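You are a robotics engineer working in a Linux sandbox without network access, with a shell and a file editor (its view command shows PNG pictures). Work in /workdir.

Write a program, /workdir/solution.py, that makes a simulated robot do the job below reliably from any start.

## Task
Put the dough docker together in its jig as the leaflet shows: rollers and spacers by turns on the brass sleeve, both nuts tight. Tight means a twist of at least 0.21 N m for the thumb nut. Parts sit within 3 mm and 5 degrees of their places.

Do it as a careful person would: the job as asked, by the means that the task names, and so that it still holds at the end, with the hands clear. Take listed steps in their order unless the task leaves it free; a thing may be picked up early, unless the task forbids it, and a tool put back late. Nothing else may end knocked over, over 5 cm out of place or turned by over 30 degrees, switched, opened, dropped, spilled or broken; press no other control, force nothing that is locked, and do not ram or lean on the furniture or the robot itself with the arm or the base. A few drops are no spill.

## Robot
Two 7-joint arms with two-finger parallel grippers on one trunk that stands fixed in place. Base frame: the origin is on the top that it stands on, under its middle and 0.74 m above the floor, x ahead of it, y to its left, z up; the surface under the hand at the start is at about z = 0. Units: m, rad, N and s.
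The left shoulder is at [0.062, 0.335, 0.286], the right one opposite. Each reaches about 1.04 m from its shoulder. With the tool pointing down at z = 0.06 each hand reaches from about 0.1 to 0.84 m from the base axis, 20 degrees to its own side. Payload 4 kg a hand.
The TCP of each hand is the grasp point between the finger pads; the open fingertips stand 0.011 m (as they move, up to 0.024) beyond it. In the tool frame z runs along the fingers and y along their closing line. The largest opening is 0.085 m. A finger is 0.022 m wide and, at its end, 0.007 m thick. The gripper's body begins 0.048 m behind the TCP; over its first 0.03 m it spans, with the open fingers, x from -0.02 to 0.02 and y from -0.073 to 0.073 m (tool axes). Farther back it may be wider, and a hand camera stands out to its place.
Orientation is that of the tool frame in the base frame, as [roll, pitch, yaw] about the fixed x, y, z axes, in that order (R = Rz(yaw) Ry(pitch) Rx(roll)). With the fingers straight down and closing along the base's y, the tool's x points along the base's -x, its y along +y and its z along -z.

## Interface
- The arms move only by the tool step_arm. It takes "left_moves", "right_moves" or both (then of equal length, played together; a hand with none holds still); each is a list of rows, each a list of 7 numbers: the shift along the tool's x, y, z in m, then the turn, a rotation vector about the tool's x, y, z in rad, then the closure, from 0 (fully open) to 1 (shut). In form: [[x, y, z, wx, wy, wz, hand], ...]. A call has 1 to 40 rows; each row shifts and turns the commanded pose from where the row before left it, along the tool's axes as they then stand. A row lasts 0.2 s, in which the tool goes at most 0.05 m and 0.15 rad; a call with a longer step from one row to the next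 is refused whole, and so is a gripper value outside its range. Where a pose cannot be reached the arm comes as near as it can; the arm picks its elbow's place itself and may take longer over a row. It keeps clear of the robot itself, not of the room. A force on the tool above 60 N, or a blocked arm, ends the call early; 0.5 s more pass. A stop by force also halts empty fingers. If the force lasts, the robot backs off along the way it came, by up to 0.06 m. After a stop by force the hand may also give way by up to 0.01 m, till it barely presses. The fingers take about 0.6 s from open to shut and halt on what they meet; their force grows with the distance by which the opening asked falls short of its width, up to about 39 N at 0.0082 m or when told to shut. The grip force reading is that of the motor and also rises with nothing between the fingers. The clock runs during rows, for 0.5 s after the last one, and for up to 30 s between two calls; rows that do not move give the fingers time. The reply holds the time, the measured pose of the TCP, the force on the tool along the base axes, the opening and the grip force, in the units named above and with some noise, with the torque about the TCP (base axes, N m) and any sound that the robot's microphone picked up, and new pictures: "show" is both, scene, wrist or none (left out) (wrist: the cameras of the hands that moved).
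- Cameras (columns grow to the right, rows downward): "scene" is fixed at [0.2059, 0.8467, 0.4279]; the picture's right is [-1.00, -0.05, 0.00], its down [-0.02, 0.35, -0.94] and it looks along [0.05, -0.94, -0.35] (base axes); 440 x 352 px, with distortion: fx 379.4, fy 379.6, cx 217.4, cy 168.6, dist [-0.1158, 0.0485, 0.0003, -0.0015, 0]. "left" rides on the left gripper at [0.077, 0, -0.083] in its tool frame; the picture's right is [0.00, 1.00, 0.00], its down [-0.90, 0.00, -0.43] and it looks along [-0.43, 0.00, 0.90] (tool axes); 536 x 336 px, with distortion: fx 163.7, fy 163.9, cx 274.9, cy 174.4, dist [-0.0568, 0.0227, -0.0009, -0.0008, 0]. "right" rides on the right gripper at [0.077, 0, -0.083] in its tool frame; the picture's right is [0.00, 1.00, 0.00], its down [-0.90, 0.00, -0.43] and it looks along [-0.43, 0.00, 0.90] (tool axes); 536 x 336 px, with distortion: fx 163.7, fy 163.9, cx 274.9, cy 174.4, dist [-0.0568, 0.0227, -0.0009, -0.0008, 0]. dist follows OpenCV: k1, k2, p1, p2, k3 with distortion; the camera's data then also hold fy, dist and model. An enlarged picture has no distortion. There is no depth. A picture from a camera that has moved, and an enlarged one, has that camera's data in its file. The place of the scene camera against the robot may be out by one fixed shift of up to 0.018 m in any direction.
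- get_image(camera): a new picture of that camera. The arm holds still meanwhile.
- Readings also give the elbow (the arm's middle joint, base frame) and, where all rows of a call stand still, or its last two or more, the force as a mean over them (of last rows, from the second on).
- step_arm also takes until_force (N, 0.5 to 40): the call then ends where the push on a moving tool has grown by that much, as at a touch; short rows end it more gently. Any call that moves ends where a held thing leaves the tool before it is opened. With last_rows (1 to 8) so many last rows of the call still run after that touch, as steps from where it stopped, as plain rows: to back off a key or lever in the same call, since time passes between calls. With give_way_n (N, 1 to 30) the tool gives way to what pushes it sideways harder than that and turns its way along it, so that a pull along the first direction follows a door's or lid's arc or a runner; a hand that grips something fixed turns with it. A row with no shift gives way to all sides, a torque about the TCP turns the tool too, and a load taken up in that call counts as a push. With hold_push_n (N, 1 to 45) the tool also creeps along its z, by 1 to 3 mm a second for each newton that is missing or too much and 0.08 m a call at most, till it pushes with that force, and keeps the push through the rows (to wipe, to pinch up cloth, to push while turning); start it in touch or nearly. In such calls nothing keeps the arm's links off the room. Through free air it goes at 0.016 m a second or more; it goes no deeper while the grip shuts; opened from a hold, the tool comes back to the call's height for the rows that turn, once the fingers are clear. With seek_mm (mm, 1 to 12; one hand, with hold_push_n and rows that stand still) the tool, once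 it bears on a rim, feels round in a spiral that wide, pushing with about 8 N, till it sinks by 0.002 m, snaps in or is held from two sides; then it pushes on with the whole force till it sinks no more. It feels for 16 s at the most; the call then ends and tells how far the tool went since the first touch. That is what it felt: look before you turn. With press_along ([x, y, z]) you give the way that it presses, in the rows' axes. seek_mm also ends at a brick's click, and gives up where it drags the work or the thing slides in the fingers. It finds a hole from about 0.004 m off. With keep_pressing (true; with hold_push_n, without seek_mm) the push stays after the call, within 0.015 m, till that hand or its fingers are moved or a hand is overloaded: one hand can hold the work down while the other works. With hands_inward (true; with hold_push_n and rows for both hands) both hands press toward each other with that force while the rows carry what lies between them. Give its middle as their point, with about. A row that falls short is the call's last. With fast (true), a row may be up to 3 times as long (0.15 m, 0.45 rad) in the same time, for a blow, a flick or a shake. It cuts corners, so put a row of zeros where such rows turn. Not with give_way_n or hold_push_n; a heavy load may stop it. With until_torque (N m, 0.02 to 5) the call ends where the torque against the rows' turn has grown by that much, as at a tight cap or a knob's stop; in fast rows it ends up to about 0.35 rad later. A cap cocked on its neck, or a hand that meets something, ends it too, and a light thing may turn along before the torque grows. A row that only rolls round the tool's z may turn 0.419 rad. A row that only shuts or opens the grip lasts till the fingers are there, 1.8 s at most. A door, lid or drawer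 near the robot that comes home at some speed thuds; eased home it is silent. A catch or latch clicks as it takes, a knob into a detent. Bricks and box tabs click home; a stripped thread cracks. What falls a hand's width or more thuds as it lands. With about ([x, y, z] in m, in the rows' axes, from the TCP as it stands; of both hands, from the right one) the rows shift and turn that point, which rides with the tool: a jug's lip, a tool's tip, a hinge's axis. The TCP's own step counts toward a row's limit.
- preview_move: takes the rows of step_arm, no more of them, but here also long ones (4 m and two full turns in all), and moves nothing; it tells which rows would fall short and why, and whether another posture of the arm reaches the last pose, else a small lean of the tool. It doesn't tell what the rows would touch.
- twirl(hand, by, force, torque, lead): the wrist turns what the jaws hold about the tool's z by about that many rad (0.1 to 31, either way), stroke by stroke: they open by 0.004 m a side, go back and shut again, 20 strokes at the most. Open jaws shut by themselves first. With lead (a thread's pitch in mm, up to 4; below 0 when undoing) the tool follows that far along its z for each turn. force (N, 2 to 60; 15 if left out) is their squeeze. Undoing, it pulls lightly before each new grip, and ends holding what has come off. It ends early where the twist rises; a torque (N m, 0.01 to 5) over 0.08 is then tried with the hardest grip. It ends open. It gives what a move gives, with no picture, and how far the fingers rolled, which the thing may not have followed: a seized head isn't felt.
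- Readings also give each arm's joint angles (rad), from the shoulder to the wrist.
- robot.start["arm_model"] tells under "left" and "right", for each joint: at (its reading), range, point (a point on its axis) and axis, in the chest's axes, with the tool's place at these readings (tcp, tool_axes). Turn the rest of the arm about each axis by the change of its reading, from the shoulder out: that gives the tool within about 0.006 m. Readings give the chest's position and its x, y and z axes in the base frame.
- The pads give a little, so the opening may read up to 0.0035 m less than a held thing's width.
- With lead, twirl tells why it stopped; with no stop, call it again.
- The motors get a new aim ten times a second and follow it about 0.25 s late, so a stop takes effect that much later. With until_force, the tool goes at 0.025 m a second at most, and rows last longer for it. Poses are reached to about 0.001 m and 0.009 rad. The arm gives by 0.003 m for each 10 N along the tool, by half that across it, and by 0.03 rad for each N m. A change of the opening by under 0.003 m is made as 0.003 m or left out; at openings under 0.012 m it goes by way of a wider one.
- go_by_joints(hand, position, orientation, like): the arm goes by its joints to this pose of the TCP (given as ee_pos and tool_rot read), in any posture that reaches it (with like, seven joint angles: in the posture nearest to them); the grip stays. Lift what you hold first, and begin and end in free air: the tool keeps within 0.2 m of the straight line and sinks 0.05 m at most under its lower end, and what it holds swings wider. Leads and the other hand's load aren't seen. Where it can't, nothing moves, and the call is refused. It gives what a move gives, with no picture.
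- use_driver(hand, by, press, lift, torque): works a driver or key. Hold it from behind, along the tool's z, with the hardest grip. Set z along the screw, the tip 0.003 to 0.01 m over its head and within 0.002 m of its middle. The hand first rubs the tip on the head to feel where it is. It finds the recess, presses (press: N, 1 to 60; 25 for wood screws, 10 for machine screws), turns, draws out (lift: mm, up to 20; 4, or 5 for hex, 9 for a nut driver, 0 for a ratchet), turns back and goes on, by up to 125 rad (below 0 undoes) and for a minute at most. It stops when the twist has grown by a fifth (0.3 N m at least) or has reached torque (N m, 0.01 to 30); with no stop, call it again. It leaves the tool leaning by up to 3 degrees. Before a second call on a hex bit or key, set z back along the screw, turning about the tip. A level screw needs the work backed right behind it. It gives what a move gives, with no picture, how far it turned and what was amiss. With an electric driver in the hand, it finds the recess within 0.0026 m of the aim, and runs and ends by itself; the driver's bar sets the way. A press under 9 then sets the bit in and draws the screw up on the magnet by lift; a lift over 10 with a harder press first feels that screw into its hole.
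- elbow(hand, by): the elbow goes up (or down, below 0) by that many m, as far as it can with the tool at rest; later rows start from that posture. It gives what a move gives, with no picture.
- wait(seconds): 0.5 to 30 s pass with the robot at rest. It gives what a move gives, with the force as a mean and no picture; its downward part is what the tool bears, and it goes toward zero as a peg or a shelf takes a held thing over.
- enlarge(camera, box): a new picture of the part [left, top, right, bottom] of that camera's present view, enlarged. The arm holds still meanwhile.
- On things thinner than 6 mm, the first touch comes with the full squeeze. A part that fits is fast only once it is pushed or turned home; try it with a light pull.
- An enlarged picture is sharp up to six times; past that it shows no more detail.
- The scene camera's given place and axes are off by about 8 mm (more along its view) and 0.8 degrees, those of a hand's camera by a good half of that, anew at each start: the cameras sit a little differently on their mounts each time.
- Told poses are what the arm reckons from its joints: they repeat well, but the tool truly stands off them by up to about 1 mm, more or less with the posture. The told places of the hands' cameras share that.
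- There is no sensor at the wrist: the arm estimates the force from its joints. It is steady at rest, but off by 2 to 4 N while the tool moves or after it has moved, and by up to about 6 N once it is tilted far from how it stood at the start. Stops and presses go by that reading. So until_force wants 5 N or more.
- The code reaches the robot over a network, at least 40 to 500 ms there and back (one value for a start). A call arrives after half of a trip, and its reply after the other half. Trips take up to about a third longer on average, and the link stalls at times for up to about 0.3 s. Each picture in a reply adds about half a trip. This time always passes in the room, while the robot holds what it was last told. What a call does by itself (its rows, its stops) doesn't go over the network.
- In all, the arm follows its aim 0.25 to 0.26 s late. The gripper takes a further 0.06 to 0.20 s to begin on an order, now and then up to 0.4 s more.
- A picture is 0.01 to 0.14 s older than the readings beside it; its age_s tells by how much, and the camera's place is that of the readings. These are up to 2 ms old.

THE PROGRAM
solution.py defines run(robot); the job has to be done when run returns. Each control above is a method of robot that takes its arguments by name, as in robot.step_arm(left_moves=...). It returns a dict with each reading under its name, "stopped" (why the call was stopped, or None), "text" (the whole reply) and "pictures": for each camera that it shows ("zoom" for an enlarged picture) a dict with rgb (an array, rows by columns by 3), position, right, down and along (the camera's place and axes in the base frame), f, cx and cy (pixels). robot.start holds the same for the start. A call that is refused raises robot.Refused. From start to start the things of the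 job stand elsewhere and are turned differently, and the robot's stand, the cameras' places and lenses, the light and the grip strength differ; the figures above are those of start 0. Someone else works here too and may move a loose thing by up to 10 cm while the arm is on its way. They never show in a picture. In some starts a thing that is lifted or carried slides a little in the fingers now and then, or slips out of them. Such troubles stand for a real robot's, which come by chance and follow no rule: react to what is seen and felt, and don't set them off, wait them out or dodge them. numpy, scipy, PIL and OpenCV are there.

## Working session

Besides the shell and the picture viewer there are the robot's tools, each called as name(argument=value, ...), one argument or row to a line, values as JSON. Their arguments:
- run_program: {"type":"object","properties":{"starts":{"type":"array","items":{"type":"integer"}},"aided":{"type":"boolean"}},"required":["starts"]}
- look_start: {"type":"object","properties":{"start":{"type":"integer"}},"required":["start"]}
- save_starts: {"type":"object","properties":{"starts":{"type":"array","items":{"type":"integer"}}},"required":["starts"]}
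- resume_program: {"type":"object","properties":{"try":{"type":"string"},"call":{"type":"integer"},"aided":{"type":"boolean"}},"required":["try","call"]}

Start 0 reads:
clock: 0.0
left_ee_pos: [0.5419, 0.0396, 0.3075]
left_tool_rot: [-3.141, 0.0, 3.14]
left_wrist_force: [0.0, 0.0, 0.0]
left_moment: [0.0, 0.0, 0.0]
left_gripper_width: 0.0851
left_grip_force: 0.0
left_joint angles: [0.37, 0.661, -0.38, 0.956, 0.23, 1.559, 2.463]
left_elbow: [0.3019, 0.242, 0.6192]
right_ee_pos: [0.3695, -0.2741, 0.3458]
right_tool_rot: [-3.141, 0.002, 3.139]
right_wrist_force: [0.0, 0.0, 0.0]
right_moment: [0.0, 0.0, 0.0]
right_gripper_width: 0.0851
right_grip_force: 0.0
right_joint angles: [2.037, -0.529, 1.251, 1.752, 0.499, 1.571, 2.309]
right_elbow: [0.1619, -0.5109, 0.652]
chest position: [0.0, 0.0, 0.2857]
chest axes: [[1.0, -0.0004, 0.0], [0.0004, 1.0, 0.0], [0.0, 0.0, 1.0]]
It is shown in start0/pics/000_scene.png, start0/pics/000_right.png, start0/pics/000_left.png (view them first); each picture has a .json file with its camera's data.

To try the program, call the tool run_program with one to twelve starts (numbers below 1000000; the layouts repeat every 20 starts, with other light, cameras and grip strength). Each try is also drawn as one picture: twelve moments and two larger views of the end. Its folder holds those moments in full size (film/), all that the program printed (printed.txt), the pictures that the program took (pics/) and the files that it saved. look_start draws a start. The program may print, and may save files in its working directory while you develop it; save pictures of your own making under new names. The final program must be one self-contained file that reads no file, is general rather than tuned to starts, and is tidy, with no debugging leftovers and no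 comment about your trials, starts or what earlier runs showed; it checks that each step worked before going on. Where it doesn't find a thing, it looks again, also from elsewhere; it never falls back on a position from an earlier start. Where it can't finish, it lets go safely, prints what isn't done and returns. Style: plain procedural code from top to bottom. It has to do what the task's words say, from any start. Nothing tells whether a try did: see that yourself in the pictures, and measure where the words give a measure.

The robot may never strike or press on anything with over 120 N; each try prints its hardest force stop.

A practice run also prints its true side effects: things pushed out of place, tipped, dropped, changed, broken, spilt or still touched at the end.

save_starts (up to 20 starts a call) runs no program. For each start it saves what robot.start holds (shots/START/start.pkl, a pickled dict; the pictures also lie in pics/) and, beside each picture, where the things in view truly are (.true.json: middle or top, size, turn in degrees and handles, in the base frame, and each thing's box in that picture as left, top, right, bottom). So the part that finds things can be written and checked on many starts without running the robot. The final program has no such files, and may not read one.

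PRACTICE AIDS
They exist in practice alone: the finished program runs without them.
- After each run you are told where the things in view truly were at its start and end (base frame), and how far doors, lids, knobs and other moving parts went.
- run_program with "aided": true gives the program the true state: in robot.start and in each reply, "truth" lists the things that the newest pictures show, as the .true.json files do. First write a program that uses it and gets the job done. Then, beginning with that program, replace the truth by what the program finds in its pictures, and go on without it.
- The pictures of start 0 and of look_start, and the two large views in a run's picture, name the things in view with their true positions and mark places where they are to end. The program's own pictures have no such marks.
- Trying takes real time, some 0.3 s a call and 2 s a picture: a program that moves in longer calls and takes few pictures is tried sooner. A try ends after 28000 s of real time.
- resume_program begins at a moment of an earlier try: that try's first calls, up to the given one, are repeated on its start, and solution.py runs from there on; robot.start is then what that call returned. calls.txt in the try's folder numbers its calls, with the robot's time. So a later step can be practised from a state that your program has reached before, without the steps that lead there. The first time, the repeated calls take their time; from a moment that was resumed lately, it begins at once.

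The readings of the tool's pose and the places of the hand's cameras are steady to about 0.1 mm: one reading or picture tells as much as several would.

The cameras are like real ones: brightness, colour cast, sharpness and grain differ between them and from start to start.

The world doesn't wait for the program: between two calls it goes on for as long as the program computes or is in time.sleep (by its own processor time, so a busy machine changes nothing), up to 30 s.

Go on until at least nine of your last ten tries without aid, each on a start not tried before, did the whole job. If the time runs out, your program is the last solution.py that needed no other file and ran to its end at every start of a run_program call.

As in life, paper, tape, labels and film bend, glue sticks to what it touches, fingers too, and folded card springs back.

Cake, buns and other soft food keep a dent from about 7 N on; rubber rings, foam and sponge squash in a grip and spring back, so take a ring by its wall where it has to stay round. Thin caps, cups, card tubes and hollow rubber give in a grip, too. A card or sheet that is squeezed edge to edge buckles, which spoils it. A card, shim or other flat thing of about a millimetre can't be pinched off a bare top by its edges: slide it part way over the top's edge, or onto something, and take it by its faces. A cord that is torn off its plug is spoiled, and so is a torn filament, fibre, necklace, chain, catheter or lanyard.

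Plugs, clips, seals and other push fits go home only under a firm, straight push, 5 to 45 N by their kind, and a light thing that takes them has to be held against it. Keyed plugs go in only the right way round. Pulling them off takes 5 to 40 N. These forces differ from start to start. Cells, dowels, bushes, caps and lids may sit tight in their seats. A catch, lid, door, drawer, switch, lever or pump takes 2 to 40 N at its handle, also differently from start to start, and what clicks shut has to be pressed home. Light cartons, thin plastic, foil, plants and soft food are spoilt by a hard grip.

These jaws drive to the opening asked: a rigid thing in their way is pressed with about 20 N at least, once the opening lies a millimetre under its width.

```bash
cd /workdir; ls -laR . | head -50; cat start0/pics/*.json; nproc; python3 -c "import cv2,scipy,numpy;print(cv2.__version__,scipy.__version__,numpy.__version__)"
```

```text
.:
total 16
drwxr-xr-x  4 agent agent 4096 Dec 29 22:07 .
drwxr-xr-x 22 root  root  4096 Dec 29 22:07 ..
drwxr-xr-x  2 agent agent 4096 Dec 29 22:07 pics
drwxr-xr-x  3 agent agent 4096 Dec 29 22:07 start0

./pics:
total 8
drwxr-xr-x 2 agent agent 4096 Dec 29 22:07 .
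drwxr-xr-x 4 agent agent 4096 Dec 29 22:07 ..

./start0:
total 12
drwxr-xr-x 3 agent agent 4096 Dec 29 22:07 .
drwxr-xr-x 4 agent agent 4096 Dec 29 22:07 ..
drwxr-xr-x 2 agent agent 4096 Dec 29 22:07 pics

./start0/pics:
total 860
drwxr-xr-x 2 agent agent   4096 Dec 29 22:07 .
drwxr-xr-x 3 agent agent   4096 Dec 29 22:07 ..
-rw-r--r-- 1 agent agent    274 Jan  1  1970 000_left.json
-rw-r--r-- 1 agent agent 287810 Jan  1  1970 000_left.png
-rw-r--r-- 1 agent agent    277 Jan  1  1970 000_right.json
-rw-r--r-- 1 agent agent 285145 Jan  1  1970 000_right.png
-rw-r--r-- 1 agent agent    274 Jan  1  1970 000_scene.json
-rw-r--r-- 1 agent agent 278963 Jan  1  1970 000_scene.png
{"position": [0.4643, 0.041, 0.3905], "right": [0.0029, 1.0, -0.0003], "down": [0.902, -0.0024, 0.4316], "along": [0.4316, -0.0015, -0.902], "f": 163.7, "cx": 274.9, "cy": 174.4, "fy": 163.9, "dist": [-0.0568, 0.0227, -0.0009, -0.0008, 0], "model": "radial", "age_s": 0.026}{"position": [0.2927, -0.2747, 0.4278], "right": [0.0028, 1.0, 0.0006], "down": [0.9017, -0.0029, 0.4322], "along": [0.4322, -0.0008, -0.9018], "f": 163.7, "cx": 274.9, "cy": 174.4, "fy": 163.9, "dist": [-0.0568, 0.0227, -0.0009, -0.0008, 0], "model": "radial", "age_s": 0.056}{"position": [0.2059, 0.8467, 0.4279], "right": [-0.9988, -0.049, 0.0], "down": [-0.017, 0.3462, -0.938], "along": [0.046, -0.9369, -0.3466], "f": 379.4, "cx": 217.4, "cy": 168.6, "fy": 379.6, "dist": [-0.1158, 0.0485, 0.0003, -0.0015, 0], "model": "radial", "age_s": 0.056}2
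4.12.0 1.16.1 2.3.5
```

View /workdir/start0/pics/000_scene.png

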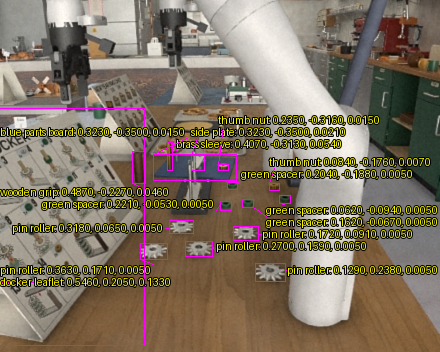

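View /workdir/start0/pics/000_right.png

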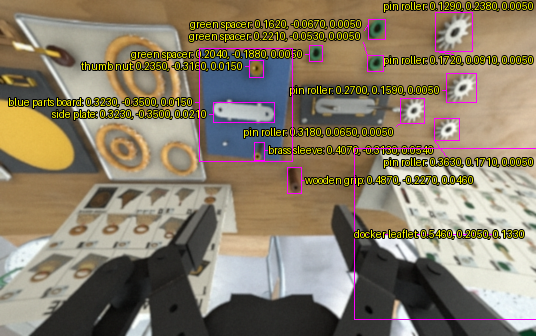

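View /workdir/start0/pics/000_left.png

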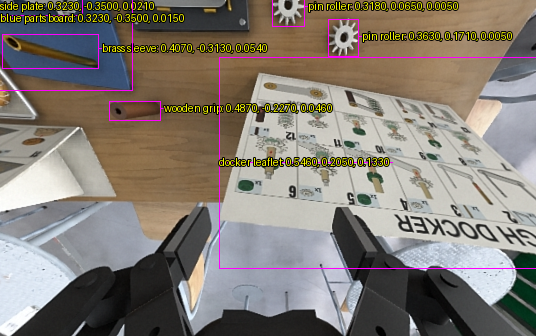

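save_starts(
  starts=[0,1,2,3,4,5,6,7,8,9,10,11,12,13,14,15,16,17,18,19],
)

```text
shots/0: start.pkl, pics/000_scene.true.json, pics/000_right.true.json, pics/000_left.true.json
shots/1: start.pkl, pics/000_scene.true.json, pics/000_right.true.json, pics/000_left.true.json
shots/2: start.pkl, pics/000_scene.true.json, pics/000_right.true.json, pics/000_left.true.json
shots/3: start.pkl, pics/000_scene.true.json, pics/000_right.true.json, pics/000_left.true.json
shots/4: start.pkl, pics/000_scene.true.json, pics/000_right.true.json, pics/000_left.true.json
shots/5: start.pkl, pics/000_scene.true.json, pics/000_right.true.json, pics/000_left.true.json
shots/6: start.pkl, pics/000_scene.true.json, pics/000_right.true.json, pics/000_left.true.json
shots/7: start.pkl, pics/000_scene.true.json, pics/000_right.true.json, pics/000_left.true.json
shots/8: start.pkl, pics/000_scene.true.json, pics/000_right.true.json, pics/000_left.true.json
shots/9: start.pkl, pics/000_scene.true.json, pics/000_right.true.json, pics/000_left.true.json
shots/10: start.pkl, pics/000_scene.true.json, pics/000_right.true.json, pics/000_left.true.json
shots/11: start.pkl, pics/000_scene.true.json, pics/000_right.true.json, pics/000_left.true.json
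shots/12: start.pkl, pics/000_scene.true.json, pics/000_right.true.json, pics/000_left.true.json
shots/13: start.pkl, pics/000_scene.true.json, pics/000_right.true.json, pics/000_left.true.json
shots/14: start.pkl, pics/000_scene.true.json, pics/000_right.true.json, pics/000_left.true.json
shots/15: start.pkl, pics/000_scene.true.json, pics/000_right.true.json, pics/000_left.true.json
shots/16: start.pkl, pics/000_scene.true.json, pics/000_right.true.json, pics/000_left.true.json
shots/17: start.pkl, pics/000_scene.true.json, pics/000_right.true.json, pics/000_left.true.json
shots/18: start.pkl, pics/000_scene.true.json, pics/000_right.true.json, pics/000_left.true.json
shots/19: start.pkl, pics/000_scene.true.json, pics/000_right.true.json, pics/000_left.true.json
```

look_start(
  start=1,
)

```text
clock: 0.0
left_ee_pos: [0.5429, 0.0282, 0.2879]
left_tool_rot: [3.141, 0.0, -3.141]
left_wrist_force: [0.0, 0.0, 0.0]
left_moment: [0.0, 0.0, 0.0]
left_gripper_width: 0.0853
left_grip_force: 0.1
left_joint angles: [0.415, 0.675, -0.314, 0.981, 0.195, 1.51, 2.466]
left_elbow: [0.3019, 0.2299, 0.6151]
right_ee_pos: [0.447, -0.3091, 0.3069]
right_tool_rot: [-3.142, 0.0, 3.14]
right_wrist_force: [0.0, 0.0, 0.0]
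right_moment: [0.0, 0.0, 0.0]
right_gripper_width: 0.0853
right_grip_force: 0.0
right_joint angles: [-0.841, 0.654, -1.559, 1.606, 0.656, 1.536, 2.4]
right_elbow: [0.218, -0.525, 0.6229]
chest position: [0.0, 0.0001, 0.2859]
chest axes: [[1.0, -0.0004, 0.0], [0.0004, 1.0, 0.0], [0.0, 0.0, 1.0]]
pictures: runs/002_start1/pics/000_scene.png, runs/002_start1/pics/000_right.png, runs/002_start1/pics/000_left.png
```

```bash
cd /workdir; for c in scene right left; do python3 -c "
import json
d=json.load(open('shots/0/pics/000_$c.true.json'))
print(type(d))
for x in (d if isinstance(d,list) else d.items()): print(x)
"; done; python3 -c "
import pickle
s=pickle.load(open('shots/0/start.pkl','rb'))
for k,v in s.items():
    if k=='pictures':
        for c,p in v.items(): print(c,{a:(b if a!='rgb' else b.shape) for a,b in p.items()})
    else: print(k,':',v)
"
```

```text
<class 'dict'>
('time_s', 0.0)
('things', [{'name': 'brass sleeve', 'centre': [0.407, -0.313, 0.054], 'size': [0.014, 0.014, 0.092], 'yaw': -96.0, 'tilt': 0, 'foot_top_z': [0.008, 0.1], 'box': [167, 142, 172, 170]}, {'name': 'wooden grip', 'centre': [0.487, -0.227, 0.046], 'size': [0.028, 0.027, 0.092], 'yaw': 138.0, 'tilt': 0, 'foot_top_z': [0.0, 0.092], 'box': [132, 151, 145, 183]}, {'name': 'pin roller', 'centre': [0.129, 0.238, 0.005], 'size': [0.056, 0.056, 0.01], 'yaw': -47.0, 'tilt': 0, 'foot_top_z': [0.0, 0.01], 'box': [255, 263, 285, 281]}, {'name': 'pin roller', 'centre': [0.172, 0.091, 0.005], 'size': [0.056, 0.056, 0.01], 'yaw': -35.0, 'tilt': 0, 'foot_top_z': [0.0, 0.01], 'box': [233, 226, 258, 240]}, {'name': 'pin roller', 'centre': [0.27, 0.159, 0.005], 'size': [0.056, 0.056, 0.01], 'yaw': -155.0, 'tilt': 0, 'foot_top_z': [0.0, 0.01], 'box': [185, 241, 212, 256]}, {'name': 'pin roller', 'centre':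 [0.318, 0.065, 0.005], 'size': [0.056, 0.056, 0.01], 'yaw': 177.0, 'tilt': 0, 'foot_top_z': [0.0, 0.01], 'box': [169, 220, 193, 233]}, {'name': 'pin roller', 'centre': [0.363, 0.171, 0.005], 'size': [0.056, 0.056, 0.01], 'yaw': 142.0, 'tilt': 0, 'foot_top_z': [0.0, 0.01], 'box': [140, 243, 167, 259]}, {'name': 'green spacer', 'centre': [0.221, -0.053, 0.005], 'size': [0.028, 0.027, 0.01], 'yaw': 51.0, 'tilt': 0, 'foot_top_z': [0.0, 0.01], 'box': [220, 201, 231, 210]}, {'name': 'green spacer', 'centre': [0.062, -0.094, 0.005], 'size': [0.028, 0.027, 0.01], 'yaw': 161.0, 'tilt': 0, 'foot_top_z': [0.0, 0.01], 'box': [279, 195, 290, 203]}, {'name': 'green spacer', 'centre': [0.162, -0.067, 0.005], 'size': [0.028, 0.027, 0.01], 'yaw': 113.0, 'tilt': 0, 'foot_top_z': [0.0, 0.01], 'box': [242, 199, 253, 207]}, {'name': 'green spacer', 'centre': [0.204, -0.188, 0.005], 'size': [0.028, 0.027, 0.01], 'yaw': -131.0, 'tilt': 0, 'foot_top_z': [0.0, 0.01], 'box': [227, 182, 237, 189]}, {'name': 'side plate', 'centre': [0.323, -0.35, 0.021], 'size': [0.142, 0.032, 0.005], 'yaw': -96.0, 'tilt': 0, 'foot_top_z': [0.018, 0.023], 'box': [191, 155, 204, 170]}, {'name': 'thumb nut', 'centre': [0.084, -0.176, 0.007], 'size': [0.03, 0.03, 0.014], 'yaw': -98.0, 'tilt': 0, 'foot_top_z': [0.0, 0.014], 'box': [269, 183, 279, 190]}, {'name': 'thumb nut', 'centre': [0.235, -0.316, 0.015], 'size': [0.03, 0.03, 0.014], 'yaw': -161.0, 'tilt': 0, 'foot_top_z': [0.008, 0.022], 'box': [218, 164, 228, 170]}, {'name': 'docker leaflet', 'centre': [0.546, 0.205, 0.133], 'size': [0.42, 0.193, 0.265], 'yaw': -98.0, 'tilt': 0, 'foot_top_z': [0.0, 0.265], 'box': [-19, 108, 144, 345]}, {'name': 'blue parts board', 'centre': [0.323, -0.35, 0.015], 'size': [0.2, 0.24, 0.03], 'yaw': -96.0, 'tilt': 0, 'foot_top_z': [0.0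, 0.03], 'box': [153, 154, 236, 180]}])
<class 'dict'>
('time_s', 0.0)
('things', [{'name': 'brass sleeve', 'centre': [0.407, -0.313, 0.054], 'size': [0.014, 0.014, 0.092], 'yaw': -96.0, 'tilt': 0, 'foot_top_z': [0.008, 0.1], 'box': [254, 142, 264, 160]}, {'name': 'wooden grip', 'centre': [0.487, -0.227, 0.046], 'size': [0.028, 0.027, 0.092], 'yaw': 138.0, 'tilt': 0, 'foot_top_z': [0.0, 0.092], 'box': [287, 167, 301, 193]}, {'name': 'pin roller', 'centre': [0.129, 0.238, 0.005], 'size': [0.056, 0.056, 0.01], 'yaw': -47.0, 'tilt': 0, 'foot_top_z': [0.0, 0.01], 'box': [541, -57, 625, 11]}, {'name': 'pin roller', 'centre': [0.172, 0.091, 0.005], 'size': [0.056, 0.056, 0.01], 'yaw': -35.0, 'tilt': 0, 'foot_top_z': [0.0, 0.01], 'box': [435, 12, 472, 51]}, {'name': 'pin roller', 'centre': [0.27, 0.159, 0.005], 'size': [0.056, 0.056, 0.01], 'yaw': -155.0, 'tilt': 0, 'foot_top_z': [0.0, 0.01], 'box': [446, 73, 476, 102]}, {'name': 'pin roller', 'centre': [0.318, 0.065, 0.005], 'size': [0.056, 0.056, 0.01], 'yaw': 177.0, 'tilt': 0, 'foot_top_z': [0.0, 0.01], 'box': [400, 98, 424, 123]}, {'name': 'pin roller', 'centre': [0.363, 0.171, 0.005], 'size': [0.056, 0.056, 0.01], 'yaw': 142.0, 'tilt': 0, 'foot_top_z': [0.0, 0.01], 'box': [434, 118, 459, 140]}, {'name': 'green spacer', 'centre': [0.221, -0.053, 0.005], 'size': [0.028, 0.027, 0.01], 'yaw': 51.0, 'tilt': 0, 'foot_top_z': [0.0, 0.01], 'box': [367, 55, 383, 71]}, {'name': 'green spacer', 'centre': [0.062, -0.094, 0.005], 'size': [0.028, 0.027, 0.01], 'yaw': 161.0, 'tilt': 0, 'foot_top_z': [0.0, 0.01]}, {'name': 'green spacer', 'centre': [0.162, -0.067, 0.005], 'size': [0.028, 0.027, 0.01], 'yaw': 113.0, 'tilt': 0, 'foot_top_z': [0.0, 0.01], 'box': [368, 19, 385, 39]}, {'name': 'green spacer', 'centre': [0.204, -0.188, 0.005],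 'size': [0.028, 0.027, 0.01], 'yaw': -131.0, 'tilt': 0, 'foot_top_z': [0.0, 0.01], 'box': [309, 45, 322, 61]}, {'name': 'side plate', 'centre': [0.323, -0.35, 0.021], 'size': [0.142, 0.032, 0.005], 'yaw': -96.0, 'tilt': 0, 'foot_top_z': [0.018, 0.023], 'box': [213, 102, 274, 122]}, {'name': 'thumb nut', 'centre': [0.084, -0.176, 0.007], 'size': [0.03, 0.03, 0.014], 'yaw': -98.0, 'tilt': 0, 'foot_top_z': [0.0, 0.014]}, {'name': 'thumb nut', 'centre': [0.235, -0.316, 0.015], 'size': [0.03, 0.03, 0.014], 'yaw': -161.0, 'tilt': 0, 'foot_top_z': [0.008, 0.022], 'box': [249, 60, 263, 77]}, {'name': 'docker leaflet', 'centre': [0.546, 0.205, 0.133], 'size': [0.42, 0.193, 0.265], 'yaw': -98.0, 'tilt': 0, 'foot_top_z': [0.0, 0.265], 'box': [354, 148, 629, 319]}, {'name': 'blue parts board', 'centre': [0.323, -0.35, 0.015], 'size': [0.2, 0.24, 0.03], 'yaw': -96.0, 'tilt': 0, 'foot_top_z': [0.0, 0.03], 'box': [199, 48, 292, 161]}])
<class 'dict'>
('time_s', 0.0)
('things', [{'name': 'brass sleeve', 'centre': [0.407, -0.313, 0.054], 'size': [0.014, 0.014, 0.092], 'yaw': -96.0, 'tilt': 0, 'foot_top_z': [0.008, 0.1], 'box': [2, 34, 98, 68]}, {'name': 'wooden grip', 'centre': [0.487, -0.227, 0.046], 'size': [0.028, 0.027, 0.092], 'yaw': 138.0, 'tilt': 0, 'foot_top_z': [0.0, 0.092], 'box': [109, 101, 160, 120]}, {'name': 'pin roller', 'centre': [0.129, 0.238, 0.005], 'size': [0.056, 0.056, 0.01], 'yaw': -47.0, 'tilt': 0, 'foot_top_z': [0.0, 0.01]}, {'name': 'pin roller', 'centre': [0.172, 0.091, 0.005], 'size': [0.056, 0.056, 0.01], 'yaw': -35.0, 'tilt': 0, 'foot_top_z': [0.0, 0.01]}, {'name': 'pin roller', 'centre': [0.27, 0.159, 0.005], 'size': [0.056, 0.056, 0.01], 'yaw': -155.0, 'tilt': 0, 'foot_top_z': [0.0, 0.01]}, {'name': 'pin roller', 'centre': [0.318, 0.065, 0.005], 'size': [0.056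, 0.056, 0.01], 'yaw': 177.0, 'tilt': 0, 'foot_top_z': [0.0, 0.01], 'box': [272, -11, 304, 26]}, {'name': 'pin roller', 'centre': [0.363, 0.171, 0.005], 'size': [0.056, 0.056, 0.01], 'yaw': 142.0, 'tilt': 0, 'foot_top_z': [0.0, 0.01], 'box': [328, 19, 358, 56]}, {'name': 'green spacer', 'centre': [0.221, -0.053, 0.005], 'size': [0.028, 0.027, 0.01], 'yaw': 51.0, 'tilt': 0, 'foot_top_z': [0.0, 0.01]}, {'name': 'green spacer', 'centre': [0.062, -0.094, 0.005], 'size': [0.028, 0.027, 0.01], 'yaw': 161.0, 'tilt': 0, 'foot_top_z': [0.0, 0.01]}, {'name': 'green spacer', 'centre': [0.162, -0.067, 0.005], 'size': [0.028, 0.027, 0.01], 'yaw': 113.0, 'tilt': 0, 'foot_top_z': [0.0, 0.01]}, {'name': 'green spacer', 'centre': [0.204, -0.188, 0.005], 'size': [0.028, 0.027, 0.01], 'yaw': -131.0, 'tilt': 0, 'foot_top_z': [0.0, 0.01]}, {'name': 'side plate', 'centre': [0.323, -0.35, 0.021], 'size': [0.142, 0.032, 0.005], 'yaw': -96.0, 'tilt': 0, 'foot_top_z': [0.018, 0.023], 'box': [-82, -59, 82, 15]}, {'name': 'thumb nut', 'centre': [0.084, -0.176, 0.007], 'size': [0.03, 0.03, 0.014], 'yaw': -98.0, 'tilt': 0, 'foot_top_z': [0.0, 0.014]}, {'name': 'thumb nut', 'centre': [0.235, -0.316, 0.015], 'size': [0.03, 0.03, 0.014], 'yaw': -161.0, 'tilt': 0, 'foot_top_z': [0.008, 0.022]}, {'name': 'docker leaflet', 'centre': [0.546, 0.205, 0.133], 'size': [0.42, 0.193, 0.265], 'yaw': -98.0, 'tilt': 0, 'foot_top_z': [0.0, 0.265], 'box': [219, 57, 622, 268]}, {'name': 'blue parts board', 'centre': [0.323, -0.35, 0.015], 'size': [0.2, 0.24, 0.03], 'yaw': -96.0, 'tilt': 0, 'foot_top_z': [0.0, 0.03], 'box': [-97, -63, 132, 90]}])
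stopped : None
text : clock: 0.0
left_ee_pos: [0.5419, 0.0396, 0.3075]
left_tool_rot: [-3.141, 0.0, 3.14]
left_wrist_force: [0.0, 0.0, 0.0]
left_moment: [0.0, 0.0, 0.0]
left_gripper_width: 0.0851
left_grip_force: 0.0
left_joint angles: [0.37, 0.661, -0.38, 0.956, 0.23, 1.559, 2.463]
left_elbow: [0.3019, 0.242, 0.6192]
right_ee_pos: [0.3695, -0.2741, 0.3458]
right_tool_rot: [-3.141, 0.002, 3.139]
right_wrist_force: [0.0, 0.0, 0.0]
right_moment: [0.0, 0.0, 0.0]
right_gripper_width: 0.0851
right_grip_force: 0.0
right_joint angles: [2.037, -0.529, 1.251, 1.752, 0.499, 1.571, 2.309]
right_elbow: [0.1619, -0.5109, 0.652]
chest position: [0.0, 0.0, 0.2857]
chest axes: [[1.0, -0.0004, 0.0], [0.0004, 1.0, 0.0], [0.0, 0.0, 1.0]]
clock : 0.0
left_ee_pos : [0.5419, 0.0396, 0.3075]
left_tool_rot : [-3.141, 0.0, 3.14]
left_wrist_force : [0.0, 0.0, 0.0]
left_moment : [0.0, 0.0, 0.0]
left_gripper_width : 0.0851
left_grip_force : 0.0
left_joint angles : [0.37, 0.661, -0.38, 0.956, 0.23, 1.559, 2.463]
left_elbow : [0.3019, 0.242, 0.6192]
right_ee_pos : [0.3695, -0.2741, 0.3458]
right_tool_rot : [-3.141, 0.002, 3.139]
right_wrist_force : [0.0, 0.0, 0.0]
right_moment : [0.0, 0.0, 0.0]
right_gripper_width : 0.0851
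right_grip_force : 0.0
right_joint angles : [2.037, -0.529, 1.251, 1.752, 0.499, 1.571, 2.309]
right_elbow : [0.1619, -0.5109, 0.652]
chest position : [0.0, 0.0, 0.2857]
chest axes : [[1.0, -0.0004, 0.0], [0.0004, 1.0, 0.0], [0.0, 0.0, 1.0]]
scene {'position': array([0.2059, 0.8467, 0.4279]), 'right': array([-0.9988, -0.049 ,  0.    ]), 'down': array([-0.017 ,  0.3462, -0.938 ]), 'along': array([ 0.046 , -0.9369, -0.3466]), 'f': 379.4, 'cx': 217.4, 'cy': 168.6, 'fy': 379.6, 'dist': array([-0.1158,  0.0485,  0.0003, -0.0015,  0.    ]), 'model': 'radial', 'age_s': 0.056, 'rgb': (352, 440, 3)}
right {'position': array([ 0.2927, -0.2747,  0.4278]), 'right': array([2.8e-03, 1.0e+00, 6.0e-04]), 'down': array([ 0.9017, -0.0029,  0.4322]), 'along': array([ 4.322e-01, -8.000e-04, -9.018e-01]), 'f': 163.7, 'cx': 274.9, 'cy': 174.4, 'fy': 163.9, 'dist': array([-0.0568,  0.0227, -0.0009, -0.0008,  0.    ]), 'model': 'radial', 'age_s': 0.056, 'rgb': (336, 536, 3)}
left {'position': array([0.4643, 0.041 , 0.3905]), 'right': array([ 2.9e-03,  1.0e+00, -3.0e-04]), 'down': array([ 0.902 , -0.0024,  0.4316]), 'along': array([ 0.4316, -0.0015, -0.902 ]), 'f': 163.7, 'cx': 274.9, 'cy': 174.4, 'fy': 163.9, 'dist': array([-0.0568,  0.0227, -0.0009, -0.0008,  0.    ]), 'model': 'radial', 'age_s': 0.026, 'rgb': (336, 536, 3)}
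arm_model : {'left': {'at': [0.37053, 0.66183, -0.38118, 0.95679, 0.23056, 1.55858, 2.46283], 'range': [[-3.05433, 3.05433], [-2.19911, 2.19911], [-3.05433, 3.05433], [0.03491, 2.53073], [-3.05433, 3.05433], [-2.04204, 2.04204], [-3.05433, 3.05433]], 'point': [[0.06, 0.33, -0.1283], [0.0619, 0.335, 0.0], [0.1848, 0.2941, 0.166], [0.3014, 0.2425, 0.3334], [0.4597, 0.1067, 0.3324], [0.5419, 0.04, 0.3312], [0.5419, 0.0398, 0.1637]], 'axis': [[0.0, 0.0, -1.0], [0.362, 0.9322, 0.0], [0.5729, -0.2225, 0.7889], [0.6096, 0.759, -0.2287], [0.7778, -0.6283, -0.0118], [0.6284, 0.7779, -0.0001], [0.0002, -0.0003, -1.0]], 'slides': [False, False, False, False, False, False, False], 'tcp': [0.5419, 0.0398, 0.0217], 'tool_axes': [[-1.0, 0.0008, -0.0002], [0.0008, 1.0, -0.0003], [0.0002, -0.0003, -1.0]]}, 'right': {'at': [2.03715, -0.52849, 1.2521, 1.75144, 0.49986, 1.5701, 2.30907], 'range': [[-3.05433, 3.05433], [-2.19911, 2.19911], [-3.05433, 3.05433], [0.03491, 2.53073], [-3.05433, 3.05433], [-2.04204, 2.04204], [-3.05433, 3.05433]], 'point': [[0.06, -0.33, -0.1283], [0.0648, -0.3276, 0.0], [0.1182, -0.4195, 0.1817], [0.1618, -0.5105, 0.3664], [0.2981, -0.3527, 0.3695], [0.3694, -0.2743, 0.3696], [0.3694, -0.2741, 0.2021]], 'axis': [[0.0, 0.0, 1.0], [-0.8932, -0.4496, 0.0], [-0.2267, 0.4504, -0.8635], [-0.6486, 0.5915, 0.4789], [-0.674, -0.7388, -0.0003], [-0.7388, 0.674, -0.0004], [-0.001, -0.0005, 1.0]], 'slides': [False, False, False, False, False, False, False], 'tcp': [0.3696, -0.2741, 0.0601], 'tool_axes': [[-1.0, 0.0012, -0.001], [0.0012, 1.0, 0.0005], [0.001, 0.0005, -1.0]]}}
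```

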